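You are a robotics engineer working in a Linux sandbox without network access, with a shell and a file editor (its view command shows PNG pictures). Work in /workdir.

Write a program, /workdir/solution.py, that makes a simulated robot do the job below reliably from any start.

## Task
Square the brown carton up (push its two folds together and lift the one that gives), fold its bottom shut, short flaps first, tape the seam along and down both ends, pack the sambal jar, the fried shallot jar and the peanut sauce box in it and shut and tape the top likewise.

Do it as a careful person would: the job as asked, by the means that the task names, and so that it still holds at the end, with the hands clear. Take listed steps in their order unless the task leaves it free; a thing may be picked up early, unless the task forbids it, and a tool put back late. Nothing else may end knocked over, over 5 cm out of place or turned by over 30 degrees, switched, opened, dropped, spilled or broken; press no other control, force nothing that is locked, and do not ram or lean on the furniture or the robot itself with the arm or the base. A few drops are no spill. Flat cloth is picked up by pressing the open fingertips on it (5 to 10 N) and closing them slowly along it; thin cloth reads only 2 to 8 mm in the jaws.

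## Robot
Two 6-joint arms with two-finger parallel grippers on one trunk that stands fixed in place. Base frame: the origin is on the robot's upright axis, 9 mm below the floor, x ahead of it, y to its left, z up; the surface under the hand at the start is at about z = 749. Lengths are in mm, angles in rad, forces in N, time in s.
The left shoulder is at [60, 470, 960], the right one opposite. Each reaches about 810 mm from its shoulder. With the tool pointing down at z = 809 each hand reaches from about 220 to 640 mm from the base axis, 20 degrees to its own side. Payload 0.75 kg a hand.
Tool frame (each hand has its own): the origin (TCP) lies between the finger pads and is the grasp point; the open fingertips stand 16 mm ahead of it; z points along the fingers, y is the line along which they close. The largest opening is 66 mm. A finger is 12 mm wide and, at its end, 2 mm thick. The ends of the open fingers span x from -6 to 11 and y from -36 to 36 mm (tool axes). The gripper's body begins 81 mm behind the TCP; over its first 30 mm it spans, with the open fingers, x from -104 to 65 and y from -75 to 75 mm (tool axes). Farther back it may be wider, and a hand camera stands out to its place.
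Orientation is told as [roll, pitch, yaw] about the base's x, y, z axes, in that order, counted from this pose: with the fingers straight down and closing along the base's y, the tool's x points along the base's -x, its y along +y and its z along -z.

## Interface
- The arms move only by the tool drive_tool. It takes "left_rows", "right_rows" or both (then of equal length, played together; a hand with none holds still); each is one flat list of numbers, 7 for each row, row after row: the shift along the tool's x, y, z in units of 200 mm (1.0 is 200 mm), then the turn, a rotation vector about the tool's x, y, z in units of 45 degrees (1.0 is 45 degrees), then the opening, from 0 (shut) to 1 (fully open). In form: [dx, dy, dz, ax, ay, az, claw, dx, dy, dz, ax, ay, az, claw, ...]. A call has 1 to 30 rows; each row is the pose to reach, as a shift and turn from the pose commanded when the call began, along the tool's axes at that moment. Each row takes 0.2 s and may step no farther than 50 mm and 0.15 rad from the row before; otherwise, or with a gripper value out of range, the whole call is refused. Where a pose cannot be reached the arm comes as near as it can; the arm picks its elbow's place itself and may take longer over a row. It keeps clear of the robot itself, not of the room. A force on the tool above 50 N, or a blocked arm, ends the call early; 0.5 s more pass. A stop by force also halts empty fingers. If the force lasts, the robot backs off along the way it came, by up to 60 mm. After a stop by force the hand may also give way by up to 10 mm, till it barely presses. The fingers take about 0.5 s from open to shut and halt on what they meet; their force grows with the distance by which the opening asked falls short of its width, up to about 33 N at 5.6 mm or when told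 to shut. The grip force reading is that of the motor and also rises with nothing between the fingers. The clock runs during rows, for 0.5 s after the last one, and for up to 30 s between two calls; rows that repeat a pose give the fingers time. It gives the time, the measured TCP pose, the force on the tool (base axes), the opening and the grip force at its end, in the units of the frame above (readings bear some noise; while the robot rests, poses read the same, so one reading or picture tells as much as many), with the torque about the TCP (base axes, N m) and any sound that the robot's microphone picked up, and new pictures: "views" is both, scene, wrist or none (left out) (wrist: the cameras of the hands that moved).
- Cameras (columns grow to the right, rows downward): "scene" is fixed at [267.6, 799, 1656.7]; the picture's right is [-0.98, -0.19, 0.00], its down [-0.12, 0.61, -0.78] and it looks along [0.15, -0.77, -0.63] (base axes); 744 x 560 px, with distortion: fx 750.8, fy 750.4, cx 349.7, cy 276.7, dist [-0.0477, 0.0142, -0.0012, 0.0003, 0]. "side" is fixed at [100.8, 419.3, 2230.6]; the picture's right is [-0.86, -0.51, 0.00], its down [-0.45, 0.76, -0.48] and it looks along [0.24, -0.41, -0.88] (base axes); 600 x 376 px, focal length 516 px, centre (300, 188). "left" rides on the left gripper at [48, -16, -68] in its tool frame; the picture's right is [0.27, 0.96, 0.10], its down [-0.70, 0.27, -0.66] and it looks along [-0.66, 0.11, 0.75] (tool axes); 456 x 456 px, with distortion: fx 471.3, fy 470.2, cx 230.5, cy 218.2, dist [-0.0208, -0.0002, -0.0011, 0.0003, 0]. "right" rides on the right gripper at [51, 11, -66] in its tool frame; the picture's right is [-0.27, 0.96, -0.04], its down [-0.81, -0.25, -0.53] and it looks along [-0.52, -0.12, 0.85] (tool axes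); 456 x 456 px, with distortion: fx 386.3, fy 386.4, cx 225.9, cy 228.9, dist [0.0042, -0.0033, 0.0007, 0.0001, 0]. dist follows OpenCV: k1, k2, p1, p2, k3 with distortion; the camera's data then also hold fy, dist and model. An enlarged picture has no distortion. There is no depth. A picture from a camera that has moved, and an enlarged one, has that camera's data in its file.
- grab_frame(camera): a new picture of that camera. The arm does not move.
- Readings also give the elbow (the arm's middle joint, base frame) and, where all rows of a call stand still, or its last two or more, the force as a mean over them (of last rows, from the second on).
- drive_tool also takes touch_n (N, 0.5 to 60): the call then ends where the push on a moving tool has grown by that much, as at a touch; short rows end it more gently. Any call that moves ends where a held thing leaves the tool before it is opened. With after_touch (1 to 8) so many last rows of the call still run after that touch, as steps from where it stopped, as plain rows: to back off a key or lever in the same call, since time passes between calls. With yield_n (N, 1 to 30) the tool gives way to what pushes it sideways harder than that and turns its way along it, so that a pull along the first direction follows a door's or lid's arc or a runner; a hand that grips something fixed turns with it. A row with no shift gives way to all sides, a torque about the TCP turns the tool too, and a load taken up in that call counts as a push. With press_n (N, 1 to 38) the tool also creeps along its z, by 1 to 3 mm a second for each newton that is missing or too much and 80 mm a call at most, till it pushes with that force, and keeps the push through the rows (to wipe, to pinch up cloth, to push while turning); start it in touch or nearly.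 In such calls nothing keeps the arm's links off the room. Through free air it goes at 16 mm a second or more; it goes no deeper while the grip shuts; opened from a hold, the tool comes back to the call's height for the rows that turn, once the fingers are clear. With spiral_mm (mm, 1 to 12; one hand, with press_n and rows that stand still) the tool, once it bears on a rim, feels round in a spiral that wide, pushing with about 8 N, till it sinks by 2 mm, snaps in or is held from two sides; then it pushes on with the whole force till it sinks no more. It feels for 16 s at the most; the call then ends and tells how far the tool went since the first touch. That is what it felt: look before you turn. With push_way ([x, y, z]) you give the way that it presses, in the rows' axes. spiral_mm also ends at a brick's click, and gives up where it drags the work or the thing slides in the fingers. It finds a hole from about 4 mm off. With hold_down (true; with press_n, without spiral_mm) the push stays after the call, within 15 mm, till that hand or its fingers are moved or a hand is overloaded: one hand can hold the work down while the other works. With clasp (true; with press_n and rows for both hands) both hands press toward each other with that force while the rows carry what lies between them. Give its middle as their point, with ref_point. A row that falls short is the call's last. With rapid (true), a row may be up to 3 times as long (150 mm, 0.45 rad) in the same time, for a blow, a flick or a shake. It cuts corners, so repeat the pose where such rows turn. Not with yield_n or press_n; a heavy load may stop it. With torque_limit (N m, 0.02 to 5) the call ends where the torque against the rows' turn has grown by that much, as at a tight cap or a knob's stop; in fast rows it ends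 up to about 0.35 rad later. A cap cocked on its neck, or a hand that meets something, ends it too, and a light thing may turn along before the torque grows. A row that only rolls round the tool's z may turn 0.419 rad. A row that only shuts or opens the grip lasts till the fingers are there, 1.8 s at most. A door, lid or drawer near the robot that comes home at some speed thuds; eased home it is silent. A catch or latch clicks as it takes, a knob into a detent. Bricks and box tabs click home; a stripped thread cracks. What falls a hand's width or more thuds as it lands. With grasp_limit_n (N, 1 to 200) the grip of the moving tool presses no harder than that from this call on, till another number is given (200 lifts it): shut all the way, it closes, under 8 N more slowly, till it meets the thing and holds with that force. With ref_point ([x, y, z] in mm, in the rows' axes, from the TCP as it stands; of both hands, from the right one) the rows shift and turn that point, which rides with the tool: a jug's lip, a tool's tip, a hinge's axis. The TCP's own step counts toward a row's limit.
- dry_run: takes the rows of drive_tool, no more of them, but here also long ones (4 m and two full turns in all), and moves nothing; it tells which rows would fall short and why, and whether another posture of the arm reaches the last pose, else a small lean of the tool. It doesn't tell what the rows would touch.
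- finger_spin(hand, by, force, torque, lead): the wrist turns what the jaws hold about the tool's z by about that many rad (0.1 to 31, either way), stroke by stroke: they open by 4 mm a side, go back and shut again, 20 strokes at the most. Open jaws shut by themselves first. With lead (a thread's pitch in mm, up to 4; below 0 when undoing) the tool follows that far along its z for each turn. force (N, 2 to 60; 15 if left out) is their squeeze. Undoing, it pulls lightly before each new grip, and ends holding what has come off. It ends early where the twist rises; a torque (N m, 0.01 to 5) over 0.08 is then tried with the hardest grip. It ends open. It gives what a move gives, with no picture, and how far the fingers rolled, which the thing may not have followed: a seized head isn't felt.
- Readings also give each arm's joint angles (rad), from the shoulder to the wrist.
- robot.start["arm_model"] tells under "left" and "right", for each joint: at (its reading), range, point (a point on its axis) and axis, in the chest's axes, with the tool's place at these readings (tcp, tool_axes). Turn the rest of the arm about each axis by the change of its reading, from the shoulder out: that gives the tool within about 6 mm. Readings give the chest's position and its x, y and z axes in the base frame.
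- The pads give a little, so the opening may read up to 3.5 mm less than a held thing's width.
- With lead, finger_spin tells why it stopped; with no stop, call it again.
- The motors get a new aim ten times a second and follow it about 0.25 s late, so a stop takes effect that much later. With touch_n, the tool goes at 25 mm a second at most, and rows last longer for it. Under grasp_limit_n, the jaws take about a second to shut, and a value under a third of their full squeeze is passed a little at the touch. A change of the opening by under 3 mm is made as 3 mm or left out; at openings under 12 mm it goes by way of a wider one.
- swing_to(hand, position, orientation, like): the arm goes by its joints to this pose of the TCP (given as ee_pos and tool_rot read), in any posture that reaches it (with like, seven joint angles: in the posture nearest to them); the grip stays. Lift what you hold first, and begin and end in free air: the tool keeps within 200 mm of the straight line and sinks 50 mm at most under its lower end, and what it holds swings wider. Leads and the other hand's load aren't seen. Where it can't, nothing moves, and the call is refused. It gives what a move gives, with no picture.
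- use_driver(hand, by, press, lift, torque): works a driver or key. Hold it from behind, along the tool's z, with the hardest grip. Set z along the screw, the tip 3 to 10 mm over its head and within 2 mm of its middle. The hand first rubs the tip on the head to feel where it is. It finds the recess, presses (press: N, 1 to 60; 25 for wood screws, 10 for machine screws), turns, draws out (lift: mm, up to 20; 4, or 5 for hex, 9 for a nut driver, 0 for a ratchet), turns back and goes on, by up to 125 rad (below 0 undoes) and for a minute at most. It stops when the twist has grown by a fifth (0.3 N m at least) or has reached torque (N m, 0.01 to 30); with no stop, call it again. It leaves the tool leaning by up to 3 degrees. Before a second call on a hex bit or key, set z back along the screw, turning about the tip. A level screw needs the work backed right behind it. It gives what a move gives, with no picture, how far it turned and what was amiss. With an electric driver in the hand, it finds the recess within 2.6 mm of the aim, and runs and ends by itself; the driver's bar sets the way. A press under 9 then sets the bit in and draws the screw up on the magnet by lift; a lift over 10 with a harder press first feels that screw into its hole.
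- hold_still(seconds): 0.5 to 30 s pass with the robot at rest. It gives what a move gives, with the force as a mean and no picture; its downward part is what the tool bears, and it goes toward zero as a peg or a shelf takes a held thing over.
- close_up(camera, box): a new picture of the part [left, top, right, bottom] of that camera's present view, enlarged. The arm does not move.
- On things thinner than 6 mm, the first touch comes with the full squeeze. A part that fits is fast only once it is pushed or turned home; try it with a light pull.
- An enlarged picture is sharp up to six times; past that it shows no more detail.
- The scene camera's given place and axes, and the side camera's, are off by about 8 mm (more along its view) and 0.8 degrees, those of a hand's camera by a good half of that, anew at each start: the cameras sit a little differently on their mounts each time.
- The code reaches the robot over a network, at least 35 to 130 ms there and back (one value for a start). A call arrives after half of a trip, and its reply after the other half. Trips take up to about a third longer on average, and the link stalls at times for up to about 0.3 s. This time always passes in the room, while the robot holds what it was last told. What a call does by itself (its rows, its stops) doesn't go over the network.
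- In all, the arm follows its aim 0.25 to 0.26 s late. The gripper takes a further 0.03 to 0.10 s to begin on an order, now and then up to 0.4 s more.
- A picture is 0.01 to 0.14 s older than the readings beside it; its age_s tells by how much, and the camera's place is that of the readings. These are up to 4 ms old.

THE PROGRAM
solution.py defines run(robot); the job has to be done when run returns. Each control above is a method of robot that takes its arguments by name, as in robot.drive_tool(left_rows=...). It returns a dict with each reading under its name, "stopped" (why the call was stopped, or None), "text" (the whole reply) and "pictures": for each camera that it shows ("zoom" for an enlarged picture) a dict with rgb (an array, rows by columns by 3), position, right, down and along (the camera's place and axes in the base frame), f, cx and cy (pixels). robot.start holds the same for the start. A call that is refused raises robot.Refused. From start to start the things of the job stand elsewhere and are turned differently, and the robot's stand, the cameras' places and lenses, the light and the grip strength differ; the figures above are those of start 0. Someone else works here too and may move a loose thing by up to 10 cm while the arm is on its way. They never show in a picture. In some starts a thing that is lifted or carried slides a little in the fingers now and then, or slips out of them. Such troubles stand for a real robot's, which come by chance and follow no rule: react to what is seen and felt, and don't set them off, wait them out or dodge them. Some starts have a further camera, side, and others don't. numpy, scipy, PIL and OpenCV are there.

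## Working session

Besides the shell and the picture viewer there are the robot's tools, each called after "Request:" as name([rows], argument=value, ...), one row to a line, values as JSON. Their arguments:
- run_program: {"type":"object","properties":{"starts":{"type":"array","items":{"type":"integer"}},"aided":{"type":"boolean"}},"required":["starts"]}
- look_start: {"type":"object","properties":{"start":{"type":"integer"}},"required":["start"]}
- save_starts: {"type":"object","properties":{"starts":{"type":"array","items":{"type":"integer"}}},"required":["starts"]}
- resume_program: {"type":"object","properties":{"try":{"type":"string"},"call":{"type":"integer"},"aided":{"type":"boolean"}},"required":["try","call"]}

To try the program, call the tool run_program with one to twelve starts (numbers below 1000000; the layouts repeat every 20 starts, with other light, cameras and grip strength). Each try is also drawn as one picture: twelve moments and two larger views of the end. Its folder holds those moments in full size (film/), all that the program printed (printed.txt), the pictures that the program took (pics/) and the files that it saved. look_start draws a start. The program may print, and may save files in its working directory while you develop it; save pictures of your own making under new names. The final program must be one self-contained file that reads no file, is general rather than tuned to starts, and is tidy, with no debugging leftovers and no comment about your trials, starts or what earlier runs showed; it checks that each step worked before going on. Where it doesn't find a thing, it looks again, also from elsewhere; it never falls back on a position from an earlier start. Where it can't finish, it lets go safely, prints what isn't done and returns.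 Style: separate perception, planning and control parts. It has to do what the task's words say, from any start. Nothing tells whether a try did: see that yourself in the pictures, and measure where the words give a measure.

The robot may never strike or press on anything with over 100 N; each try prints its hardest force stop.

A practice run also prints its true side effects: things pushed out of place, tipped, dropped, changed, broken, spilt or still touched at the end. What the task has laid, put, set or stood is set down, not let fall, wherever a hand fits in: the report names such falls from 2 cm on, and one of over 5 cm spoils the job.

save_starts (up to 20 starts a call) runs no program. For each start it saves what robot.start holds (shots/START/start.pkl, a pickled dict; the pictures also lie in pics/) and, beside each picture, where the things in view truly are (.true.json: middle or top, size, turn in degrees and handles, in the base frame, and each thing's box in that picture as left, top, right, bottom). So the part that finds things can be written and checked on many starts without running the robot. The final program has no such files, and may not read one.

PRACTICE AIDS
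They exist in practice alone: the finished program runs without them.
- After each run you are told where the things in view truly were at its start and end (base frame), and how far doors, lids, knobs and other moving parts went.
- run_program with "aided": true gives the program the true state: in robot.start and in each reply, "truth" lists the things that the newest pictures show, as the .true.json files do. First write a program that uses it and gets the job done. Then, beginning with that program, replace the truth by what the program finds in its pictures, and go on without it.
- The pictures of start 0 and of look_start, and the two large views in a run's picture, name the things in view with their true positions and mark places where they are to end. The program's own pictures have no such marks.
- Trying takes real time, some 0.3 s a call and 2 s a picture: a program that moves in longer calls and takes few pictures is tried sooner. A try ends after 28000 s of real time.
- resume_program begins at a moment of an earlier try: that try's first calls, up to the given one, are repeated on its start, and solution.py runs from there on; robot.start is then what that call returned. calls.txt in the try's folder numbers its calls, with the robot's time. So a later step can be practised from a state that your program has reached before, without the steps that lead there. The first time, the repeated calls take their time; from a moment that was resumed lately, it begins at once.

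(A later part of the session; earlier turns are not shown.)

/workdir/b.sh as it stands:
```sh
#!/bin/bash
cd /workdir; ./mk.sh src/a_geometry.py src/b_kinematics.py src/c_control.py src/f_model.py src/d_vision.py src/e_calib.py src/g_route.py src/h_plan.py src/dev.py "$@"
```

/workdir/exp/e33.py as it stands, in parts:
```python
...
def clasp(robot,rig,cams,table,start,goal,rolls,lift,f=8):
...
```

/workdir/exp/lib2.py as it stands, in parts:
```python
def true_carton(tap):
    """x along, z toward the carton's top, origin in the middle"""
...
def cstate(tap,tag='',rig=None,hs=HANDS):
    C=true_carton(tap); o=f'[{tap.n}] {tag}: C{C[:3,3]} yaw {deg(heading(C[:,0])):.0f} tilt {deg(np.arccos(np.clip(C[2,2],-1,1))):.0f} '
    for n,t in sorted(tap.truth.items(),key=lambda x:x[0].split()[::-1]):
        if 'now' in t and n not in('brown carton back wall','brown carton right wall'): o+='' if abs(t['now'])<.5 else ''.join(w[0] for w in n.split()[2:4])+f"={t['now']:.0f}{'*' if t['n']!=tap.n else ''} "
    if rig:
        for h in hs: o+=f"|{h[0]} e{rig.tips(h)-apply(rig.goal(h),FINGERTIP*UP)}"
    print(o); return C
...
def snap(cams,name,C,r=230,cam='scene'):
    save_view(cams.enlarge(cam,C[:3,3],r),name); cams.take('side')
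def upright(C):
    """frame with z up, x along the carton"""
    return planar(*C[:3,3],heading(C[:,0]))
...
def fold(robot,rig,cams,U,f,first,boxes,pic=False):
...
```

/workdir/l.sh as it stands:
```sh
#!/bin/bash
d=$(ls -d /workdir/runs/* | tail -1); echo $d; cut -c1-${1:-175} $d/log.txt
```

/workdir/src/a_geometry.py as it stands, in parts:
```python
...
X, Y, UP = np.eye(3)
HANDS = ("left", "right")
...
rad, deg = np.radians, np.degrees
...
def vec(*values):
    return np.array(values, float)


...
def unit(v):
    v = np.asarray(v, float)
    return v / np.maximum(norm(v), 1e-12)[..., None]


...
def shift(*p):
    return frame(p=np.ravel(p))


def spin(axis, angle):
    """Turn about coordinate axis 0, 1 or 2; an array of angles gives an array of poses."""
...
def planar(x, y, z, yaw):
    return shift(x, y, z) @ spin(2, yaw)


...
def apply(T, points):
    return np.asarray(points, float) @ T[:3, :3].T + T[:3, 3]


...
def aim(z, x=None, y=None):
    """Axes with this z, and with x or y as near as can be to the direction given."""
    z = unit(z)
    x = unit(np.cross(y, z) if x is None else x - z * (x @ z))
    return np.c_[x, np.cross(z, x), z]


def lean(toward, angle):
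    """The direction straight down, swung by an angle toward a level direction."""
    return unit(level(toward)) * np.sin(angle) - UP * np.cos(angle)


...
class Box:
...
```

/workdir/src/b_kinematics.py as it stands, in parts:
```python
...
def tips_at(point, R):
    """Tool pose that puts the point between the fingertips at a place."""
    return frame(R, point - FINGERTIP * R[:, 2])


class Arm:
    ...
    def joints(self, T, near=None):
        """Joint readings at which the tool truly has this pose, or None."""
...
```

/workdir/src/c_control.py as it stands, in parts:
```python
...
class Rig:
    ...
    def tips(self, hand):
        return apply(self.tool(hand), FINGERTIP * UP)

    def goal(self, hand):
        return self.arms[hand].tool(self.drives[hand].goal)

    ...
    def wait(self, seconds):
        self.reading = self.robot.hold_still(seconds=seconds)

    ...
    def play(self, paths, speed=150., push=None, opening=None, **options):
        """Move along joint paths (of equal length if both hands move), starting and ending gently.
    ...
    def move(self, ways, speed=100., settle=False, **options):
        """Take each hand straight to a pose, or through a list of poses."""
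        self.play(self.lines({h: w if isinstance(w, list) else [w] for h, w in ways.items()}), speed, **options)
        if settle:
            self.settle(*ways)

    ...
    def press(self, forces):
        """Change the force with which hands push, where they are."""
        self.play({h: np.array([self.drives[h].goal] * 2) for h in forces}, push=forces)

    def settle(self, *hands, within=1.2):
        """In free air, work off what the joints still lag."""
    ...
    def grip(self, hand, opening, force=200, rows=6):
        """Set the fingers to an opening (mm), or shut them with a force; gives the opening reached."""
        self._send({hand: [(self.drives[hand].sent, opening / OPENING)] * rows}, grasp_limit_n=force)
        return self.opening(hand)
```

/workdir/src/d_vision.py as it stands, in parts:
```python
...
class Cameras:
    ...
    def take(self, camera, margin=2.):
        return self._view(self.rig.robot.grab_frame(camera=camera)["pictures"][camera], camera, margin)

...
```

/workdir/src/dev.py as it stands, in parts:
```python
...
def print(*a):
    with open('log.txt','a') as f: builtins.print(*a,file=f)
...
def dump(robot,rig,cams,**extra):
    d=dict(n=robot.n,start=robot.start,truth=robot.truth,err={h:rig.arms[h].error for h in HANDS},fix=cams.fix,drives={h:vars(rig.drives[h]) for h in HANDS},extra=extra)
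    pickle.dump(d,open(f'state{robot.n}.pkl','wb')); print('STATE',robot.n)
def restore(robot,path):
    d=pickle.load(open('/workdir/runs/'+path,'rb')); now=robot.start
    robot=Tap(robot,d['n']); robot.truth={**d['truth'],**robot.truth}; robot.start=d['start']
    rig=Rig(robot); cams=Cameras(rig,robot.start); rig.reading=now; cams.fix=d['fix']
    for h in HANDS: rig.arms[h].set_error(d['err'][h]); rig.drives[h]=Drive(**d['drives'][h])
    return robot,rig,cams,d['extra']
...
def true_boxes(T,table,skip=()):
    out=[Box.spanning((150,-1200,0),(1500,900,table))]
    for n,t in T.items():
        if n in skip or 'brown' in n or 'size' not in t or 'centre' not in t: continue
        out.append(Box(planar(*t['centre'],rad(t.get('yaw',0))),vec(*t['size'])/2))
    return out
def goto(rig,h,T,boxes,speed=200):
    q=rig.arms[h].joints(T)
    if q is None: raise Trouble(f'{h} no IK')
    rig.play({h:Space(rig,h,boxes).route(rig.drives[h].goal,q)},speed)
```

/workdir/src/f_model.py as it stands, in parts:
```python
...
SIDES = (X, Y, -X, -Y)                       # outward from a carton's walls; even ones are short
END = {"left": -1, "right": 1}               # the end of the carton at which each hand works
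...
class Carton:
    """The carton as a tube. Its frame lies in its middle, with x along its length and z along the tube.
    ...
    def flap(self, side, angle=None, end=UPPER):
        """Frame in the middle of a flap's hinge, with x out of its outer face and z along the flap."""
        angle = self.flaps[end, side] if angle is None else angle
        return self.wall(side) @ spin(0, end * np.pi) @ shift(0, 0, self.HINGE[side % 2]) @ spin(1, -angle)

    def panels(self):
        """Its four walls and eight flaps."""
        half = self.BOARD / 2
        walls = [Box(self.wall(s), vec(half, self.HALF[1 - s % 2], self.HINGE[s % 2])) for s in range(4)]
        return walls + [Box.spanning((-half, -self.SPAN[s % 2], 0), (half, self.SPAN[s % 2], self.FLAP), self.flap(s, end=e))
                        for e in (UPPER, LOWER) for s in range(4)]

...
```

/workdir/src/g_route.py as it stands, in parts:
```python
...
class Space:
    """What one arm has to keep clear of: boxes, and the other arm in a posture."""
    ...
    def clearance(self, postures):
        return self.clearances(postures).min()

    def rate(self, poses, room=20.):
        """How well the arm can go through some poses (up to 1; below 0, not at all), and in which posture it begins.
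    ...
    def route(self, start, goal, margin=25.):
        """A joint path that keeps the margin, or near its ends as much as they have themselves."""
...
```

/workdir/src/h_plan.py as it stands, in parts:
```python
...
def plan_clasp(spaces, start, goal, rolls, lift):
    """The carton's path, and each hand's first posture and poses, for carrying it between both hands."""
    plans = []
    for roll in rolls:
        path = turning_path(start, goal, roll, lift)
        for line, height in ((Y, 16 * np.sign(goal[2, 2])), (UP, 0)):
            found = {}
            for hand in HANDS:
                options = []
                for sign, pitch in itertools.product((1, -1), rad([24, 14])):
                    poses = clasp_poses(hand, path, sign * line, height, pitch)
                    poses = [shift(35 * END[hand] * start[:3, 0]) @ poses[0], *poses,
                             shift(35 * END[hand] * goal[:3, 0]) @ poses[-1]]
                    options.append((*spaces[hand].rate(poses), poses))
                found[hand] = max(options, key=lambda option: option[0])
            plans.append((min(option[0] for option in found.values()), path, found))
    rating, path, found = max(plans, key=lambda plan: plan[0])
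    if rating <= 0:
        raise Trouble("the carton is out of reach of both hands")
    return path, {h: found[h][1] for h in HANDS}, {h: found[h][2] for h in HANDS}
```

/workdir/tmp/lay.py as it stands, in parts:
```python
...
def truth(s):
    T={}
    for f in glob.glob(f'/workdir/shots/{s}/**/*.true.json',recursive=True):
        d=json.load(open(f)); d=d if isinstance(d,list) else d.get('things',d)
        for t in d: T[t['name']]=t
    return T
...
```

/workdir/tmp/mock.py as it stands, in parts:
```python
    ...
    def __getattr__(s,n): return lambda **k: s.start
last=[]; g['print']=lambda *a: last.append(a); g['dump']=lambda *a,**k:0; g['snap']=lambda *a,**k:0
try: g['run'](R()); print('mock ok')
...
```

```bash
cd /workdir && ./l.sh 260 | sed 's/bb=90 fb=90 lb=90 rb=90//'
```

```text
/workdir/runs/047_start11
[280] start (50, -16, 24, 8): C[417.5 -54.2 866.7] yaw -66 tilt 180  ft=1 lw=90 
[288] touch: C[417.5 -54.  866.7] yaw -66 tilt 180  ft=1 lw=90 |l e[ 0.6  0.9 -0.2]|r e[ 1.  -1.5  0.3]
[289] clasp: C[416.4 -52.  867. ] yaw -66 tilt 180  ft=1 lw=90 |l e[-0.5 -0.5 -0.7]|r e[-2.2  0.5  1.3]
     [array([-10.1,   0. ,   0.9]), array([12.6,  2.1,  0.1])]
[290] dz 6: C[416.2 -52.2 868. ] yaw -66 tilt 179  ft=1 lw=90 |l e[-1.6 -1.3 -3. ]|r e[-1.9  0.   1.8]
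[291] dz 20: C[416.2 -52.6 867.9] yaw -66 tilt 179  ft=1 lw=90 |l e[-0.8 -1.1 -0.5]|r e[-1.3  0.3  2.2]
[292] dz 0: C[416.5 -51.3 867.2] yaw -66 tilt 180  ft=1 lw=90 |l e[-1.1  0.2 -0.6]|r e[-2.1  1.1  2.7]
[294] start (50, -30, 24, 8): C[416.5 -52.2 866.7] yaw -66 tilt 180  ft=1 lw=90 
[299] touch: C[416.3 -51.2 866.7] yaw -66 tilt 180  ft=1 lw=90 |l e[-0.5 -0.3  0.5]|r e[ 1.3 -0.5 -0.1]
[300] clasp: C[415.5 -50.  866.9] yaw -66 tilt 180  ft=1 lw=90 |l e[-0.3 -0.5 -1.8]|r e[-1.1  0.7  1.6]
     [array([-8.1,  2.2, -0.7]), array([10.6,  2.4, -0.5])]
[301] dz 6: C[415.4 -49.8 867.9] yaw -66 tilt 179  ft=1 lw=90 |l e[-0.8 -0.7 -2.9]|r e[-2.   0.2  1.4]
[302] dz 20: C[415.3 -49.4 867.9] yaw -66 tilt 179  ft=1 lw=90 |l e[-2.1 -0.6 -1.6]|r e[-1.6  0.8  1.9]
[303] dz 0: C[414.8 -48.1 868.3] yaw -66 tilt 179  ft=1 lw=90 |l e[-3.1 -0.  -1.6]|r e[-1.4  2.3  3.5]
[305] start (50, -30, 10, 8): C[415.5 -50.  866.7] yaw -66 tilt 180  ft=1 lw=90 
[312] touch: C[415.5 -49.4 866.7] yaw -66 tilt 180  ft=1 lw=90 |l e[1.6 1.6 0.8]|r e[-0.3 -0.6  0.2]
[313] clasp: C[413.9 -47.6 868.3] yaw -66 tilt 179  ft=1 lw=90 |l e[ 0.5  0.5 -0.2]|r e[-1.9  1.2  4.6]
     [array([-7.8,  0.9, -0.8]), array([ 8. , -7.3,  0.9])]
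[314] dz 6: C[413.1 -46.8 873.8] yaw -66 tilt 179  ft=1 lw=90 |l e[-0.8  1.1 -1.1]|r e[-2.1  2.3  4. ]
[315] dz 20: C[412.1 -46.6 887.8] yaw -66 tilt 178  ft=1 lw=90 |l e[-1.6  1.2 -1.9]|r e[-3.6  2.2  4.5]
[316] dz 0: C[412.8 -46.6 868.6] yaw -66 tilt 179  ft=1 lw=90 |l e[-0.9  1.4 -0.2]|r e[-2.6  2.4  4.8]
[318] start (50, -30, 24, 13): C[414.6 -47.8 866.7] yaw -66 tilt 180  lw=90 
[324] touch: C[414.2 -47.5 866.7] yaw -66 tilt 180  lw=90 |l e[0.7 1.  0.2]|r e[ 1.3 -0.9 -0.2]
[325] clasp: C[412.8 -44.2 869.7] yaw -66 tilt 178  lw=90 |l e[-0.9 -0.  -1. ]|r e[-2.3  1.1  5.8]
     [array([-12.5,   1.8,   0.7]), array([16. , -0.7,  1.3])]
[326] dz 6: C[412.3 -43.3 871.8] yaw -66 tilt 177  lw=90 |l e[-2.3 -0.2 -4.1]|r e[-3.2  1.7  7.2]
[327] dz 20: C[412.5 -43.5 871. ] yaw -66 tilt 177  lw=90 |l e[-3.6  0.1 -3.2]|r e[-4.4  1.6  3.7]
[328] dz 0: C[412.5 -42.5 869.9] yaw -66 tilt 178  lw=90 |l e[-2.2  1.  -1.1]|r e[-2.7  2.9  6.1]
[330] start (50, 10, 10, 8): C[413.3 -45.2 866.7] yaw -66 tilt 180  lw=90 
[335] touch: C[413.3 -45.  866.7] yaw -66 tilt 180  lw=90 |l e[-0.   0.1  1.4]|r e[-1.  -1.3 -0.8]
[336] clasp: C[412.3 -43.9 867.9] yaw -66 tilt 179  lw=90 |l e[-0.4 -0.6  0.7]|r e[-2.   0.2  2.4]
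     [array([-7.5, -0.3, -0.4]), array([ 7.8, -9. , -0.5])]
[337] dz 6: C[411.8 -44.5 872. ] yaw -66 tilt 178  lw=90 |l e[-1.4 -1.  -2.3]|r e[-2.9  0.2  1.8]
[338] dz 20: C[412.  -44.2 886.3] yaw -65 tilt 178  lw=90 |l e[-1.4 -0.5 -3. ]|r e[-2.6  0.5  2.9]
[339] dz 0: C[411.8 -43.4 868.3] yaw -66 tilt 179  lw=90 |l e[-1.3  0.1  0.7]|r e[-2.8  1.2  3.8]
```

```bash
cd /workdir && cat > exp/e34.py <<'E'
def run(robot):
    robot,rig,cams,x=restore(robot,'045_start11/state279.pkl'); table=x['blank'][2,3]; cams.take('side'); robot.truth.pop('red tape gun')
    first=True
    for op,hz,pl,pr,f in((60,10,3,3,3),(60,10,10,10,3),(60,0,14,14,3),(60,0,14,14,8),(60,0,18,18,8),(60,0,21,21,8),(60,0,24,24,8),(60,10,30,6,8),(60,10,6,30,8),(60,0,40,40,8),(10,-25,24,24,8)):
        U=upright(true_carton(robot)); boxes=true_boxes(robot.truth,table)+[Box(U,vec(104,74,120))]
        def pose(h,off=0,dz=0):
            s=END[h]; pitch=pl if s<0 else pr; return U@tips_at(vec(s*(103.6+off+6*np.sin(rad(pitch))),0,hz+dz),aim(lean(-s*X,rad(90-pitch)),y=Y))
        for h in HANDS:
            rig.grip(h,op)
            if first:
                q=Space(rig,h,boxes).rate([pose(h,35),pose(h,30)])[1]; rig.play({h:Space(rig,h,boxes).route(rig.drives[h].goal,q)},200)
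        first=False
        try: rig.move({h:pose(h,25) for h in HANDS},60)
        except Trouble as e: print(op,hz,pl,pr,f,e); continue
        rig.settle(*HANDS); rig.move({h:pose(h) for h in HANDS},40)
        rig.press({h:-f*END[h]*U[:3,0] for h in HANDS})
        rig.move({h:pose(h,0,20) for h in HANDS},40); C=true_carton(robot); w=U[:3,0]@(rig.tips('right')-rig.tips('left'))
        print(op,hz,pl,pr,f,'ends up',apply(C,[-104*X,104*X])[:,2]-U[2,3],'gap',round(w-207.2-6*np.sin(rad([pl,pr])).sum(),1))
        rig.move({h:pose(h,0,0) for h in HANDS},40)
        rig.press({h:0*X for h in HANDS}); rig.move({h:pose(h,25) for h in HANDS},60)
E
./b.sh exp/lib1.py exp/lib2.py exp/lib3.py exp/e34.py && python3 tmp/mock.py
```

```text
mock ok
```

Request:
resume_program(try="045_start11", call=279, aided=true)

```text
start 11: the program ran to its end; ended at 820 s after 123 calls; force stops 0; side effects: none; picture: runs/048_start11/film.png
truly, at the start (base frame, mm): brown carton middle [401.0, -71.0, 749.0], turned -68.0 degrees; sambal jar middle [391.0, 219.0, 785.0], turned -80.0 degrees; brown carton inside top [362.0, -87.0, 821.0], turned -68.0 degrees; fried shallot jar middle [372.0, 146.0, 785.0], turned -81.0 degrees; peanut sauce box middle [507.0, 186.0, 768.0], turned 49.0 degrees; brown carton left bottom flap middle [316.0, -73.0, 756.0], turned to 0.0 degrees (shut 90.0, open 0.0); brown carton front bottom flap middle [324.0, -102.0, 749.0], turned to 0.0 degrees (shut 90.0, open 0.0); brown carton left top flap middle [464.0, -13.0, 756.0], turned to 0.0 degrees (shut 90.0, open 0.0); brown carton left wall middle [390.0, -43.0, 756.0], turned to 2.0 degrees (shut 90.0, open 0.0); brown carton back bottom flap middle [376.0, -232.0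, 758.0], turned to 0.0 degrees (shut 90.0, open 0.0); brown carton front top flap middle [479.0, -40.0, 749.0], turned to 0.0 degrees (shut 90.0, open 0.0); brown carton back wall middle [453.0, -201.0, 758.0], turned to 178.0 degrees (shut 90.0, open 0.0); brown carton back top flap middle [531.0, -170.0, 758.0], turned to 0.0 degrees (shut 90.0, open 0.0)
truly, at the end (base frame, mm): brown carton middle [343.0, -65.0, 867.0], turned -65.0 degrees; sambal jar middle [386.0, 420.0, 785.0], turned -80.0 degrees; brown carton inside top [408.0, -35.0, 909.0], turned -65.0 degrees; fried shallot jar middle [310.0, 422.0, 785.0], turned -81.0 degrees; peanut sauce box middle [470.0, 403.0, 768.0], turned 0.0 degrees; brown carton left wall middle [366.0, 57.0, 867.0], turned to 89.8 degrees (shut 90.0, open 0.0); brown carton right wall middle [452.0, -127.0, 867.0], turned to 89.8 degrees (shut 90.0, open 0.0); brown carton left top flap middle [366.0, 57.0, 787.0], turned to -0.0 degrees (shut 90.0, open 0.0); brown carton right top flap middle [451.0, -127.0, 787.0], turned to 0.0 degrees (shut 90.0, open 0.0); brown carton left bottom flap middle [381.0, 25.0, 911.0], turned to 89.7 degrees (shut 90.0, open 0.0); brown carton right bottom flap middle [437.0, -95.0, 911.0], turned to 89.7 degrees (shut 90.0, open 0.0); brown carton back wall middle [474.0, -5.0, 867.0], turned to 90.2 degrees (shut 90.0, open 0.0); brown carton back bottom flap middle [441.0, -20.0, 915.0], turned to 90.0 degrees (shut 90.0, open 0.0); brown carton front bottom flap middle [376.0, -50.0, 915.0], turned to 90.0 degrees (shut 90.0, open 0.0); brown carton back top flap middle [474.0, -5.0, 783.0], turned to 0.5 degrees (shut 90.0, open 0.0); brown carton front top flap middle [343.0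, -65.0, 783.0], turned to -0.2 degrees (shut 90.0, open 0.0)
truly, parts that move: brown carton left bottom flap turns from 90 (shut) to 0 (open) degrees: 0 at the start, 0 to 89.9 on the way, 89.7 at the end; brown carton front bottom flap turns from 90 (shut) to 0 (open) degrees: 0 at the start, 0 to 90.2 on the way, 90 at the end; brown carton left top flap turns from 90 (shut) to 0 (open) degrees: 0 at the start, 0 to 0 on the way, -0 at the end; brown carton left wall turns from 90 (shut) to 0 (open) degrees: 2 at the start, 2 to 89.9 on the way, 89.8 at the end; brown carton back bottom flap turns from 90 (shut) to 0 (open) degrees: 0 at the start, 0 to 90.2 on the way, 90 at the end; brown carton front top flap turns from 90 (shut) to 0 (open) degrees: 0 at the start, -0.3 to 0.9 on the way, -0.2 at the end; brown carton back wall turns from 90 (shut) to 0 (open) degrees: 178 at the start, 90.1 to 178 on the way, 90.2 at the end; brown carton back top flap turns from 90 (shut) to 0 (open) degrees: 0 at the start, 0 to 0.8 on the way, 0.5 at the end
```

```bash
cd /workdir && ./l.sh 260 | sed 's/bb=90 fb=90 lb=90 rb=90//'
```

```text
/workdir/runs/048_start11
60 10 3 3 3 ends up [16.9 19.3] gap -1.0
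60 10 10 10 3 ends up [17.4 19.1] gap -0.9
60 0 14 14 3 ends up [18.3 20.4] gap -0.9
60 0 14 14 8 ends up [17.3 23.3] gap -1.6
60 0 18 18 8 ends up [-1.2 19.7] gap -1.2
60 0 21 21 8 ends up [0. 0.] gap -0.9
60 0 24 24 8 ends up [0.1 1.9] gap -1.3
60 10 30 6 8 ends up [ 5.7 22.6] gap -2.8
60 10 6 30 8 ends up [16.7 19. ] gap 0.0
60 0 40 40 8 ends up [-0.2  1.2] gap -0.8
10 -25 24 24 8 ends up [-0.2  4.5] gap -1.5
```

```bash
cd /workdir
python3 - <<'E'
s=open('src/h_plan.py').read()
s=s.replace("for sign, pitch in itertools.product((1, -1), rad([24, 14])):","for sign, pitch in itertools.product((1, -1), rad([9])):").replace("spaces[hand].rate(poses)","spaces[hand].rate(poses, 6)")
open('src/h_plan.py','w').write(s)
s=open('exp/e33.py').read()
open('exp/lib4.py','w').write(s[:s.index('def run')])
E
cat > exp/e35.py <<'E'
def run(robot):
    robot,rig,cams,x=restore(robot,'045_start11/state279.pkl'); table=x['blank'][2,3]; cams.take('side'); robot.truth.pop('red tape gun')
    U=upright(cstate(robot,'start')); F=planar(420,20,table+50,rad(-90))
    if abs(U[2,3]-867)>3: U=planar(417.5,-54.2,866.7,rad(-66))
    C=clasp(robot,rig,cams,table,U,F@spin(0,np.pi),(np.pi,-np.pi),40); dump(robot,rig,cams,**x)
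    K=Carton(upright(C) if C[2,2]>.9 else F); boxes=true_boxes(robot.truth,table)+K.panels(); side={'left':1,'right':3}
    def pose(h,a,face,off=0,r=55,op=66):
        s=side[h]; out=K.pose[:3,:3]@SIDES[s]; z=unit(-END[h]*K.pose[:3,0]*.55-(face>0)*out*.4-UP)
        R=aim(z,y=-END[h]*K.pose[:3,1]*(1 if h=='left' else 1))
        return tips_at(apply(K.flap(s,rad(a)),(face*(3+off),0,r))+out*op/2,R)
    def force(h,a,f): return -f*K.flap(side[h],rad(a))[:3,0]
    for h in HANDS: rig.grip(h,66); goto(rig,h,shift(0,0,45)@pose(h,0,-1,20),boxes); print(deg(rig.joints(h)),Space(rig,h,boxes).clearance(rig.drives[h].goal))
    rig.settle(*HANDS); rig.move({h:pose(h,0,-1,20) for h in HANDS})
    for a,f in((0,0),(-30,-1.5),(-60,-3),(-85,-4)):
        rig.move({h:[pose(h,a+15*(a<0),-1),pose(h,a,-1)] for h in HANDS},50,push={h:force(h,a,f) for h in HANDS}); cstate(robot,f'at {a}',rig)
    rig.wait(8)
    rig.move({h:[pose(h,a,-1) for a in(-70,-50,-30,-10)] for h in HANDS},50,push={h:0*X for h in HANDS}); rig.move({h:shift(0,0,60)@rig.goal(h) for h in HANDS}); cstate(robot,'off')
    snap(cams,'a0',K.pose,200); dump(robot,rig,cams,**x)
    rig.wait(30); cstate(robot,'later')
    for h in HANDS: rig.grip(h,0)
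    rig.move({h:[shift(0,0,70)@pose(h,-65,1,25,op=0),pose(h,-65,1,25,op=0)] for h in HANDS})
    for top in(0,12,24):
        rig.move({h:[pose(h,a,1,op=0) for a in np.linspace(-45,top,5)] for h in HANDS},50,push={h:force(h,top,2) for h in HANDS}); cstate(robot,f'up {top}',rig)
        rig.move({h:[pose(h,a,1,op=0) for a in np.linspace(top,-50,4)] for h in HANDS},50,push={h:0*X for h in HANDS}); cstate(robot,f'rest',rig)
E
./b.sh exp/lib[1-4].py exp/e35.py && python3 tmp/mock.py
```

```text
MOCK FAIL Trouble('a way of the left hand is out of its reach') [('[298] at 0: C[417.5 -54.2 866.7] yaw -66 tilt 180 bb=90 fb=90 lb=90 rb=90 ft=
[(1371, 'rig.move({h:[pose(h,a+15*(a<0),-1),pose(h,a,-1)] for h in HANDS},50,push={h:force(h,a,f) for h in HANDS}); cst'), (479, 'self.play(self.lines({h: w if isinstance(w, list) else [w] for h, w in ways.items()}), speed, **options)')]
```

```bash
cd /workdir && sed -i "s/last=\[\]; g\['print'\]=lambda \*a: last.append(a)/last=[]; g['print']=lambda *a: (last.append(a),len(sys.argv)>1 and print(str(a)[:200]))/" tmp/mock.py && python3 tmp/mock.py v | grep -v yaw
```

```text
('planned', 0.26331424713134766, [(array([ -44. ,   34. ,  131.6, -154.6,   66.9,   -6.7]), array([ 0., -1.,  0.])), (array([11.1, 55.8, 73.9, 72.8, 94.6, 51.1]), array([-0.,  1.,  0.]))])
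(array([-38.8,  47.1,  39.9, -21.3,  74.8,  53.4]), np.float64(34.532577096996555))
(array([ 54.4,  26.1,  76.9,  19.5,  55.3, -41.9]), np.float64(34.53151144276041))
[(1371, 'rig.move({h:[pose(h,a+15*(a<0),-1),pose(h,a,-1)] for h in HANDS},50,push={h:force(h,a,f) for h in HANDS}); cst'), (479, 'self.play(self.lines({h: w if isinstance(w, list) else [w] for h, w in ways.items()}), speed, **options)')]
```

```bash
cd /workdir && sed -i 's/K.pose\[:3,0\]\*.55-(face>0)\*out\*.4-UP/K.pose[:3,0]*.75-(face>0)*out*.4+(h=="left")*.25*X-UP/' exp/e35.py && ./b.sh exp/lib[1-4].py exp/e35.py && python3 tmp/mock.py v | grep -v yaw
```

```text
('planned', 0.2621903419494629, [(array([ -44. ,   34. ,  131.6, -154.6,   66.9,   -6.7]), array([ 0., -1.,  0.])), (array([11.1, 55.8, 73.9, 72.8, 94.6, 51.1]), array([-0.,  1.,  0.]))])
(array([-39.7,  34.3,  67. , -24.8,  47.6,  58.7]), np.float64(29.80386235353171))
(array([ 52.6,  23. ,  85.1,  30.3,  46.2, -52.2]), np.float64(34.04427278235126))
[(1377, 'rig.move({h:[shift(0,0,70)@pose(h,-65,1,25,op=0),pose(h,-65,1,25,op=0)] for h in HANDS})'), (479, 'self.play(self.lines({h: w if isinstance(w, list) else [w] for h, w in ways.items()}), speed, **options)')]
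```

```bash
cd /workdir && python3 - <<'E'
s=open('exp/e35.py').read()
s=s.replace('-(face>0)*out*.4+(h=="left")*.25*X-UP','+(.25 if h=="left" and face<0 else .4 if h=="right" and face>0 else .05)*X-UP')
s=s.replace("+out*op/2,R)","-face*out*op/2,R)").replace(",op=0)",",op=50*(h=='left'))").replace("rig.grip(h,0)","rig.grip(h,50*(h=='left'))")
open('exp/e35.py','w').write(s)
E
./b.sh exp/lib[1-4].py exp/e35.py && python3 tmp/mock.py v | grep -v yaw
```

```text
('planned', 0.25256967544555664, [(array([ -44. ,   34. ,  131.6, -154.6,   66.9,   -6.7]), array([ 0., -1.,  0.])), (array([11.1, 55.8, 73.9, 72.8, 94.6, 51.1]), array([-0.,  1.,  0.]))])
(array([-39.7,  34.3,  67. , -24.8,  47.6,  58.7]), np.float64(29.80386235353171))
(array([ 53.4,  22.1,  86.6,  28.2,  43.4, -50.2]), np.float64(34.84068557336683))
mock ok
```

Request:
resume_program(try="045_start11", call=279, aided=true)

```text
start 11: the program ran to its end; ended at 740 s after 40 calls; force stops 0; side effects: none; picture: runs/049_start11/film.png
truly, at the start (base frame, mm): brown carton middle [401.0, -71.0, 749.0], turned -68.0 degrees; sambal jar middle [391.0, 219.0, 785.0], turned -80.0 degrees; brown carton inside top [362.0, -87.0, 821.0], turned -68.0 degrees; fried shallot jar middle [372.0, 146.0, 785.0], turned -81.0 degrees; peanut sauce box middle [507.0, 186.0, 768.0], turned 49.0 degrees; brown carton left bottom flap middle [316.0, -73.0, 756.0], turned to 0.0 degrees (shut 90.0, open 0.0); brown carton front bottom flap middle [324.0, -102.0, 749.0], turned to 0.0 degrees (shut 90.0, open 0.0); brown carton left top flap middle [464.0, -13.0, 756.0], turned to 0.0 degrees (shut 90.0, open 0.0); brown carton left wall middle [390.0, -43.0, 756.0], turned to 2.0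 degrees (shut 90.0, open 0.0); brown carton back bottom flap middle [376.0, -232.0, 758.0], turned to 0.0 degrees (shut 90.0, open 0.0); brown carton front top flap middle [479.0, -40.0, 749.0], turned to 0.0 degrees (shut 90.0, open 0.0); brown carton back wall middle [453.0, -201.0, 758.0], turned to 178.0 degrees (shut 90.0, open 0.0); brown carton back top flap middle [531.0, -170.0, 758.0], turned to 0.0 degrees (shut 90.0, open 0.0)
truly, at the end (base frame, mm): brown carton middle [494.0, 28.0, 797.0], turned -84.0 degrees; sambal jar middle [386.0, 420.0, 785.0], turned -80.0 degrees; brown carton inside top [422.0, 21.0, 755.0], turned -84.0 degrees; fried shallot jar middle [310.0, 422.0, 785.0], turned -81.0 degrees; peanut sauce box middle [470.0, 403.0, 768.0], turned 0.0 degrees; brown carton front top flap middle [492.0, 28.0, 881.0], turned to 2.3 degrees (shut 90.0, open 0.0); brown carton back top flap middle [354.0, 14.0, 881.0], turned to 5.5 degrees (shut 90.0, open 0.0); brown carton back wall middle [351.0, 13.0, 797.0], turned to 90.2 degrees (shut 90.0, open 0.0); brown carton left top flap middle [412.0, 121.0, 877.0], turned to 1.2 degrees (shut 90.0, open 0.0); brown carton right top flap middle [433.0, -81.0, 877.0], turned to 0.0 degrees (shut 90.0, open 0.0); brown carton front bottom flap middle [458.0, 25.0, 749.0], turned to 90.1 degrees (shut 90.0, open 0.0); brown carton back bottom flap middle [386.0, 17.0, 749.0], turned to 90.1 degrees (shut 90.0, open 0.0); brown carton left wall middle [412.0, 122.0, 797.0], turned to 89.8 degrees (shut 90.0, open 0.0); brown carton right wall middle [433.0, -81.0, 797.0], turned to 89.8 degrees (shut 90.0, open 0.0); brown carton left bottom flap middle [415.0, 87.0, 753.0], turned to 89.8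 degrees (shut 90.0, open 0.0); brown carton right bottom flap middle [429.0, -45.0, 753.0], turned to 89.8 degrees (shut 90.0, open 0.0)
truly, parts that move: brown carton left bottom flap turns from 90 (shut) to 0 (open) degrees: 0 at the start, 0 to 89.9 on the way, 89.8 at the end; brown carton front bottom flap turns from 90 (shut) to 0 (open) degrees: 0 at the start, 0 to 90.2 on the way, 90.1 at the end; brown carton left top flap turns from 90 (shut) to 0 (open) degrees: 0 at the start, 0 to 1.2 on the way, 1.2 at the end; brown carton left wall turns from 90 (shut) to 0 (open) degrees: 2 at the start, 2 to 89.9 on the way, 89.8 at the end; brown carton back bottom flap turns from 90 (shut) to 0 (open) degrees: 0 at the start, 0 to 90.2 on the way, 90.1 at the end; brown carton front top flap turns from 90 (shut) to 0 (open) degrees: 0 at the start, -86.6 to 19.3 on the way, 2.3 at the end; brown carton back wall turns from 90 (shut) to 0 (open) degrees: 178 at the start, 90.1 to 178 on the way, 90.2 at the end; brown carton back top flap turns from 90 (shut) to 0 (open) degrees: 0 at the start, -89.6 to 29 on the way, 5.5 at the end
```

```bash
cd /workdir && ./l.sh 260 | sed 's/bb=90 fb=90 lb=90 rb=90//'
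```

```text
/workdir/runs/049_start11
[280] start: C[417.5 -54.2 866.7] yaw -66 tilt 180  ft=1 lw=90 
planned 0.2585263252258301 [(array([ -44. ,   34. ,  131.6, -154.6,   66.9,   -6.7]), array([ 0., -1.,  0.])), (array([11.1, 55.8, 73.9, 72.8, 94.6, 51.1]), array([-0.,  1.,  0.]))]
[286] clasp: C[416.3 -54.4 868. ] yaw -66 tilt 179  ft=1 lw=90 |l e[-0.8 -1.   0. ]|r e[ 0.6 -0.2  3.4]
[287] up: C[415.3 -53.5 906.9] yaw -66 tilt 178  ft=1 lw=90 |l e[-2.1 -0.2 -3.4]|r e[0.2 0.8 4.9]
[289] turned: C[419.2  21.  903.7] yaw -90 tilt 2  ft=1 lw=90 |l e[-1.9 -1.6  0.3]|r e[-2.9  0.2 -7.4]
[290] down: C[420.   23.  797.7] yaw -90 tilt 0  ft=1 lw=90 |l e[-1.4  1.4 -1.1]|r e[-2.2  3.1 -0.8]
[292] off: C[421.9  22.3 797.3] yaw -90 tilt 0  ft=1 lw=90 |l e[-0.1  0.1  0.5]|r e[ 1.1 -0.1  0.8]
STATE 292
[-39.4  34.3  67.  -25.1  48.1  59.4] 29.803339478624885
[ 53.3  22.8  85.8  28.   43.6 -49.9] 34.84051188839067
[301] at 0: C[422.9  22.  797.3] yaw -90 tilt 0  ft=0 lw=90 |l e[ 0.8  0.4 -0.8]|r e[ 0.9 -0.1  0.2]
[302] at -30: C[425.   13.8 797.5] yaw -92 tilt 0  bt=-14 ft=-15 lw=90 |l e[-12.3 -11.8   2.9]|r e[17.3 -4.8  4.6]
[303] at -60: C[425.7  14.5 797.3] yaw -93 tilt 0  bt=-60 ft=-53 lw=90 |l e[ -8.6 -12.8   6.8]|r e[ 6.8 -2.1  0.7]
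[304] at -85: C[425.4  14.5 797.3] yaw -93 tilt 0  bt=-88 ft=-85 lw=90 |l e[ -7.9 -13.    7.3]|r e[ 8.4 -1.4  1.1]
[307] off: C[424.2  20.5 797.3] yaw -90 tilt 0  bt=-52 ft=-50 lw=90 
STATE 309
[310] later: C[424.2  20.5 797.3] yaw -90 tilt 0  bt=-52 ft=-50 lw=90 
[314] up 0: C[406.2  36.6 816.1] yaw -82 tilt 9  bt=29 ft=-29 lw=90 |l e[8.4 7.  2.3]|r e[-0.7 -0.8 -2.3]
[315] rest: C[415.5  23.3 797.3] yaw -88 tilt 0  bt=5 ft=-40 lt=1 lw=90 |l e[-0.4  0.5  0.2]|r e[ 0.7  0.6 -1.3]
[316] up 12: C[417.4  22.2 797.3] yaw -85 tilt 0  bt=21 ft=6 lt=1 lw=90 |l e[-0.8  0.7  0.5]|r e[ 2.1 -4.5 -3.8]
[317] rest: C[418.   20.  797.3] yaw -87 tilt 0  bt=6 ft=-12 lt=1 lw=90 |l e[-0.4  0.8 -0.5]|r e[ 0.6 -0.3 -0.7]
[318] up 24: C[420.5  23.  797.3] yaw -83 tilt 0  bt=29 ft=19 lt=1 lw=90 |l e[ 2.2  1.5 -0.6]|r e[ 0.5 -1.7 -2.8]
[319] rest: C[422.5  20.5 797.3] yaw -84 tilt 0  bt=6 ft=2 lt=1 lw=90 |l e[-0.1  0.1 -0.4]|r e[1.3 0.1 0.1]
```

```bash
cd /workdir
cat exp/e13.py exp/e15.py exp/e26.py exp/e28.py exp/e32.py exp/e4.py; cat tmp/lay.py | head -30
```

```text
def run(robot):
    robot,rig,cams,x=restore(robot,'015_start11/state73.pkl'); table=x['blank'][2,3]; cams.take('side')
    B=true_blank(robot.truth); u,v=B[:3,0],B[:3,1]; boxes=true_boxes(robot.truth,table)
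    P=lambda a,b,c: apply(B,(a-70,b,c))
    def S(a,z,l):
        R=aim(lean(-u,rad(l)),x=-v); return tips_at(P(a,0,z)-33*R[:,1]*np.sign(R[:,1]@u),R)
    def L(l,z=0):
        R=aim(lean(u,rad(l)),x=-u); return tips_at(P(-114,0,z)-6*R[:,0],R)
    goto(rig,'left',L(24,40),boxes); goto(rig,'right',S(250,40,45),boxes); rig.settle(*HANDS)
    rig.move({'left':L(24),'right':S(250,7.5,45)},40); rig.press({'left':-10*UP})
    rig.move({'right':S(234,7.5,45)},30); state(robot,'touch',rig=rig)
    a0=94+(rig.tool('right')-rig.goal('right'))[:3,3]@u
    A=lambda t,l: S(a0+140*np.cos(rad(t)),2.6+140*np.sin(rad(t)),l)
    for t,f in ((3,10),(6,14),(12,13),(20,9),(32,5)):
        rig.move({'right':A(t,45)},40,push={'right':-f*u}); state(robot,f'{t},{f}',rig=rig,hs=['right'])
    for t,f,l,ll in ((50,3,35,32),(70,2,22,42),(85,2,12,50),(98,2,5,50)):
        rig.move({'right':A(t,l),'left':L(ll)},50,push={'right':-f*u,'left':-4*UP}); state(robot,f'{t},{f}',rig=rig)
    rig.move({'right':A(98,0)},50,push={'right':-2*u-10*UP}); state(robot,f'press',rig=rig)
    save_view(cams.enlarge('scene',P(30,0,60),220),f'a0'); cams.take('side')
    rig.press({'left':0*u}); rig.move_by('left',-130*u+100*UP); state(robot,'left off',rig=rig,hs=['right']); dump(robot,rig,cams,**x,B=B,a0=a0)
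    t0=98
    for top in (130,140,150):
        rig.move({'right':[A(t,0) for t in np.linspace(t0,top,6)[1:]]},50,push={'right':-4*UP-1*u}); state(robot,f'over {top}',rig=rig,hs=['right'])
        if top==130: save_view(cams.enlarge('scene',P(30,0,60),220),f'a1'); cams.take('side')
        rig.move({'right':[A(t,0) for t in np.linspace(top,95,6)]},50,push={'right':-2*UP}); state(robot,f'  95',rig=rig,hs=['right'])
        rig.move({'right':shift(20*UP)@A(92,0)},50,push={'right':0*UP}); state(robot,'released'); dump(robot,rig,cams,**x,B=B,a0=a0)
        rig.wait(20); state(robot,'20s')
        t0=180-robot.truth['brown carton back wall']['now']
        if t0<78 or t0>95: break
        B=true_blank(robot.truth); a0=90
        rig.move({'right':[shift(20*UP)@A(t0,0),shift(4*UP)@A(t0,0)]},50); rig.press({'right':-14*UP-2*u})
def run(robot):
    robot,rig,cams,x=restore(robot,'020_start11/state93.pkl'); table=x['blank'][2,3]; cams.take('side')
    B=x.pop('B'); a0=x.pop('a0'); u,v=B[:3,0],B[:3,1]
    P=lambda a,b,c: apply(B,(a-70,b,c))
    def S(a,z,l):
        R=aim(lean(v,rad(l)),x=-v); return tips_at(P(a,0,z)-33*R[:,1]*np.sign(R[:,1]@u),R)
    A=lambda t,l=20: S(a0+140*np.cos(rad(t)),7+140*np.sin(rad(t)),l)
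    t0=100
    for top,hold in ((133,30),(133,30)):
        rig.move({'right':[A(t) for t in np.linspace(t0,top,6)[1:]]},50,push={'right':-4*UP-1*u}); state(robot,f'over {top}',rig=rig,hs=['right'])
        rig.wait(hold); state(robot,f'held',rig=rig,hs=['right'])
        rig.move({'right':[A(t) for t in np.linspace(top,100,6)]},50,push={'right':-2*UP}); state(robot,f'  100',rig=rig,hs=['right'])
        rig.move({'right':shift(20*UP)@A(96)},50,push={'right':0*UP}); state(robot,'released'); dump(robot,rig,cams,**x)
        rig.wait(20); state(robot,'20s')
        t0=180-robot.truth['brown carton back wall']['now']
        if t0<76 or t0>87: break
        B=true_blank(robot.truth); a0=90
        rig.move({'right':[shift(20*UP)@A(t0),shift(2*UP)@A(t0)]},50); rig.press({'right':-8*UP-2*u})
def run(robot):
    robot,rig,cams,x=restore(robot,'035_start11/state187.pkl'); table=x['blank'][2,3]; cams.take('side'); G=x['G']; h='right'
    rig.move({h:G@x['grasp']},50); rig.drives[h].load=(0.,(0,0,0)); rig.grip(h,45); rig.move_by(h,90*UP)
    robot.truth.pop('red tape gun'); yaw_to(robot,rig,cams,table,planar(420,-60,table+119,rad(-65)))
    C=cstate(robot,'start'); U=upright(C); u=U[:3,0]; w=U[:3,1]; dump(robot,rig,cams,**x)
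    boxes=true_boxes(robot.truth,table,('red tape gun',))+[Box(C,vec(104,74,100))]
    grasp=x['grasp']=GRASP
    pick_gun(robot,rig,cams,G,boxes); cams.take('side')
    L=lambda uu,z: U@tips_at(vec(uu,0,51.6+z),aim(lean(X,rad(30)),x=-X))
    rig.grip('left',66); goto(rig,'left',L(-55,55),boxes); rig.settle('left')
    rig.move({'left':L(-55,2)},40,push={'left':-14*UP}); C=cstate(robot,'held',rig,['left']); U=x['U']=upright(C)
    c,n=roller_at(0); goq(rig,'right',gun_pose(apply(U,c+25*n),-u,-4)@grasp,None,boxes); rig.settle('right'); dump(robot,rig,cams,**x)
    R=lambda *a,**k: roll(robot,rig,U,grasp,*a,**k)
    R([0],-4,0); R([0],-4,3); R([25],-4,3,1); R([48],-4,3,1); R([55],-4,4,1); R([60,66],-4,5,1); R([110],-5,8); R([160],-10,8)
    snap(cams,'a0',shift(40*UP)@U,150); dump(robot,rig,cams,**x)
    rig.move({'left':shift(70*UP-40*u)@rig.goal('left')},40,push={'left':0*u}); cstate(robot,'left up')
    rig.move_by('left',vec(40,300,80)); snap(cams,'a1',shift(40*UP)@U,150); cstate(robot,'left away'); print([k for k in robot.truth if 'brown' not in k])
    dump(robot,rig,cams,**x)
def run(robot):
    robot,rig,cams,x=restore(robot,'040_start11/state235.pkl'); table=x['blank'][2,3]; cams.take('side'); grasp=x['grasp']
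    C=cstate(robot,'start'); U=x['U']=upright(C); u=U[:3,0]; w=U[:3,1]
    boxes=true_boxes(robot.truth,table,('red tape gun',))+[Box(C,vec(104,74,52))]
    R=lambda *a,**k: roll(robot,rig,U,grasp,*a,**k)
    rig.grip('left',0); goto(rig,'left',steady_pose(U,z=35,w=75),boxes); rig.settle('left'); rig.move({'left':[steady_pose(U,z=15),steady_pose(U,z=2)]},40); rig.press({'left':-12*UP}); cstate(robot,'steady',rig)
    snap(cams,'a0',shift(40*UP)@U,130,'side')
    R([190,220],[-30,-45],8); R([265],-55,8);  dump(robot,rig,cams,**x)
    R([272],-55,4); R([281],-55,3); R([290],-55,3); R([310],-55,3); R([335],-55,3); snap(cams,'a1',shift(-80*u+30*UP)@U,130); dump(robot,rig,cams,**x)
    for a in(-45,-40,-35,-30,-25,-20): R([335],a,4); print(rig.reading.get('heard'))
    snap(cams,'a2',shift(-80*u+30*UP)@U,130); dump(robot,rig,cams,**x)
    R([335],-30,0,off=15); R([335],-30,0,off=45); print(rig.reading.get('heard')); snap(cams,'a3',shift(-80*u+30*UP)@U,130); print([k for k in robot.truth if 'brown' not in k]); dump(robot,rig,cams,**x)
def run(robot):
    robot,rig,cams,x=restore(robot,'041_start11/state246.pkl'); table=x['blank'][2,3]; cams.take('side'); U=x['U']; u=U[:3,0]; h='right'; G=x['G']
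    boxes=true_boxes(robot.truth,table,('red tape gun',))+[Box(U,vec(104,74,52))]
    def R(k,F):
        gun_to(robot,rig,U,[k],F,20); print('      M',round(float(np.dot(rig.reading['right_moment'],rig.tool(h)[:3,2])),2))
    R((-100,66,-55),(0,-3)); R((-108,66,-55),(0,-2)); R((-116,66,-55),(0,-1)); R((-122,62,-58),(0,0)); R((-116,56,-60),(1,0))
    for z,f in zip(np.linspace(54,10,9),np.linspace(2,6,9)): R((-116,round(z),-60),(float(f),0))
    for a in(-48,-40,-32): R((-116,10,a),(5,0))
    R((-128,10,-35),(0,0)); rig.move({h:gun_pose(apply(U,(-145,0,130)),-u,-25)@GRASP})
    goto(rig,h,shift(0,0,170)@rolled(G,90)@GRASP@spin(2,rad(-60)),boxes,150)
    rig.move({h:[shift(0,0,60)@rolled(G,80)@GRASP]+[rolled(G,a)@GRASP for a in(60,40,20,0)]+[G@GRASP]},70)
    rig.drives[h].load=(0.,(0,0,0)); rig.drives[h].held=None; rig.grip(h,66); rig.move({h:rig.goal(h)@shift(0,0,-70)})
    rig.press({'left':0*u}); rig.move_by('left',40*UP); rig.grip('left',66)
    for hh in HANDS:
        s=SIDE[hh]; p=apply(U,(s*103,0,35)); ray=lean(-s*u,rad(55)); goto(rig,hh,frame(aim(ray,y=-UP),p-170*ray)@inv(cams.mount(hh)),boxes); v=cams.take(hh)
        save_view(v,'w_'+hh,[apply(U,[(s*103.6,y,z) for y in(-30,30) for z in(51.6,41.6,31.6,21.6,11.6,1.6,-8.4)]+[(s*a,y,51.6) for y in(-30,30) for a in(93.6,83.6,73.6)])],2)
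    cams.take('side'); cstate(robot,'end'); dump(robot,rig,cams,**x)
def run(robot):
    robot=Tap(robot); rig=Rig(robot); cams=Cameras(rig,robot.start); t0=time.time()
    unknown=[Box.spanning((150,-1200,0),(1500,900,850)),Box.spanning((620,-800,0),(1500,400,1040)),Box.spanning((700,-1200,0),(1500,900,2040))]
    home={h:rig.arms[h].joints(frame(TOOL_DOWN,(300,s*640,1060))) for h,s in zip(HANDS,(1,-1))}
    def go(h,q): rig.play({h:Space(rig,h,unknown).route(rig.drives[h].goal,q)},220)
    for h in HANDS: go(h,home[h]); arms(rig,h)
    views=[cams.take(c) for c in cams.wide]
    poses=[find_blank(v,741) for v in views]; tb=true_blank(robot.truth)
    for p in poses: print('found',None if p is None else (p[:3,3]-tb[:3,3],deg(heading(p[:,0])-heading(tb[:,0]))),time.time()-t0)
    pose=[p for p in poses if p is not None][0]
    views=[cams.enlarge(c,pose[:3,3],260) for c in cams.wide]
    for h in HANDS:
        vp=viewpoints(cams,Space(rig,h,unknown),pose[:3,3],(330,560),60,steepest=-.55); print(h,len(vp),time.time()-t0)
        for q in most_varied(vp,7,home[h]):
            go(h,q); arms(rig,h); views.append(cams.take(h,6))
        n=robot.n; rig.settle(h); print('settle',robot.n-n); arms(rig,h)
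        go(h,home[h])
    print(time.time()-t0)
    pose,good=calibrate(cams,views,pose); print(time.time()-t0,len(good),len(views))
    print('pose',pose[:3,3]-tb[:3,3],deg(heading(pose[:,0])-heading(tb[:,0])))
    for h in HANDS: e=rig.arms[h].error; print(h,deg(e[:6]),e[6:9],deg(e[9:12]),e[12:15],deg(e[15:18]),e[18:20],deg(e[20:]))
    print([(v.camera,*np.round(BLANK.agreement(cams.place(v),pose),2).tolist()) for v in views])
    for i,v in enumerate(views): save_view(v,f'v{i:02}',[apply(pose,BLANK.points)])
import json,glob,numpy as np,cv2
def truth(s):
    T={}
    for f in glob.glob(f'/workdir/shots/{s}/**/*.true.json',recursive=True):
        d=json.load(open(f)); d=d if isinstance(d,list) else d.get('things',d)
        for t in d: T[t['name']]=t
    return T
if __name__=='__main__':
    S=.26; W,H=int(1500*S),int(850*S); ims=[]
    px=lambda p:(int((700-p[1])*S),int((900-p[0])*S))
    for s in range(20):
        T=truth(s); im=np.full((H,W,3),255,np.uint8)
        def rect(c,yaw,a,b,col,off=0):
            u=np.array([np.cos(yaw),np.sin(yaw)]);v=np.array([-u[1],u[0]]);c=np.array(c[:2])+off*u
            cv2.polylines(im,[np.array([px(c+i*a/2*u+j*b/2*v) for i,j in((1,1),(1,-1),(-1,-1),(-1,1))])],True,col,1,cv2.LINE_AA)
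        for y in(470,-470): cv2.circle(im,px((60,y)),int(590*S),(210,210,210),1); cv2.circle(im,px((60,y)),4,(0,0,0),-1)
        cv2.line(im,px((175,700)),px((175,-800)),(150,150,150))
        for n,t in T.items():
            if n=='brown carton': rect(t['centre'],np.radians(t['yaw']),341,238,(0,90,170),70); rect(t['centre'],np.radians(t['yaw']),200,96,(0,90,170))
            elif 'jar' in n: cv2.circle(im,px(t['centre']),int(27*S),(0,0,220) if 'samb' in n else (0,190,220),-1)
            elif 'peanut' in n: rect(t['centre'],np.radians(t['yaw']),*t['size'][:2],(0,150,0))
            elif 'gun' in n: rect(t['centre'],np.radians(t['yaw']),*t['size'][:2],(0,0,255)); cv2.circle(im,px(t['handles'][0]),3,(0,0,255),-1)
            elif 'towel' in n: cv2.polylines(im,[np.array([px(c) for c in t['corners']])],True,(200,100,0))
            elif 'brown' not in n and 'size' in t: rect(t['centre'],np.radians(t['yaw']),*t['size'][:2],(90,90,90))
        cv2.putText(im,str(s),(5,18),0,.6,(0,0,0),2); cv2.rectangle(im,(0,0),(W-1,H-1),(0,0,0)); ims.append(im)
    cv2.imwrite('/workdir/tmp/lay.png',np.vstack([np.hstack(ims[i:i+4]) for i in range(0,20,4)]))
```

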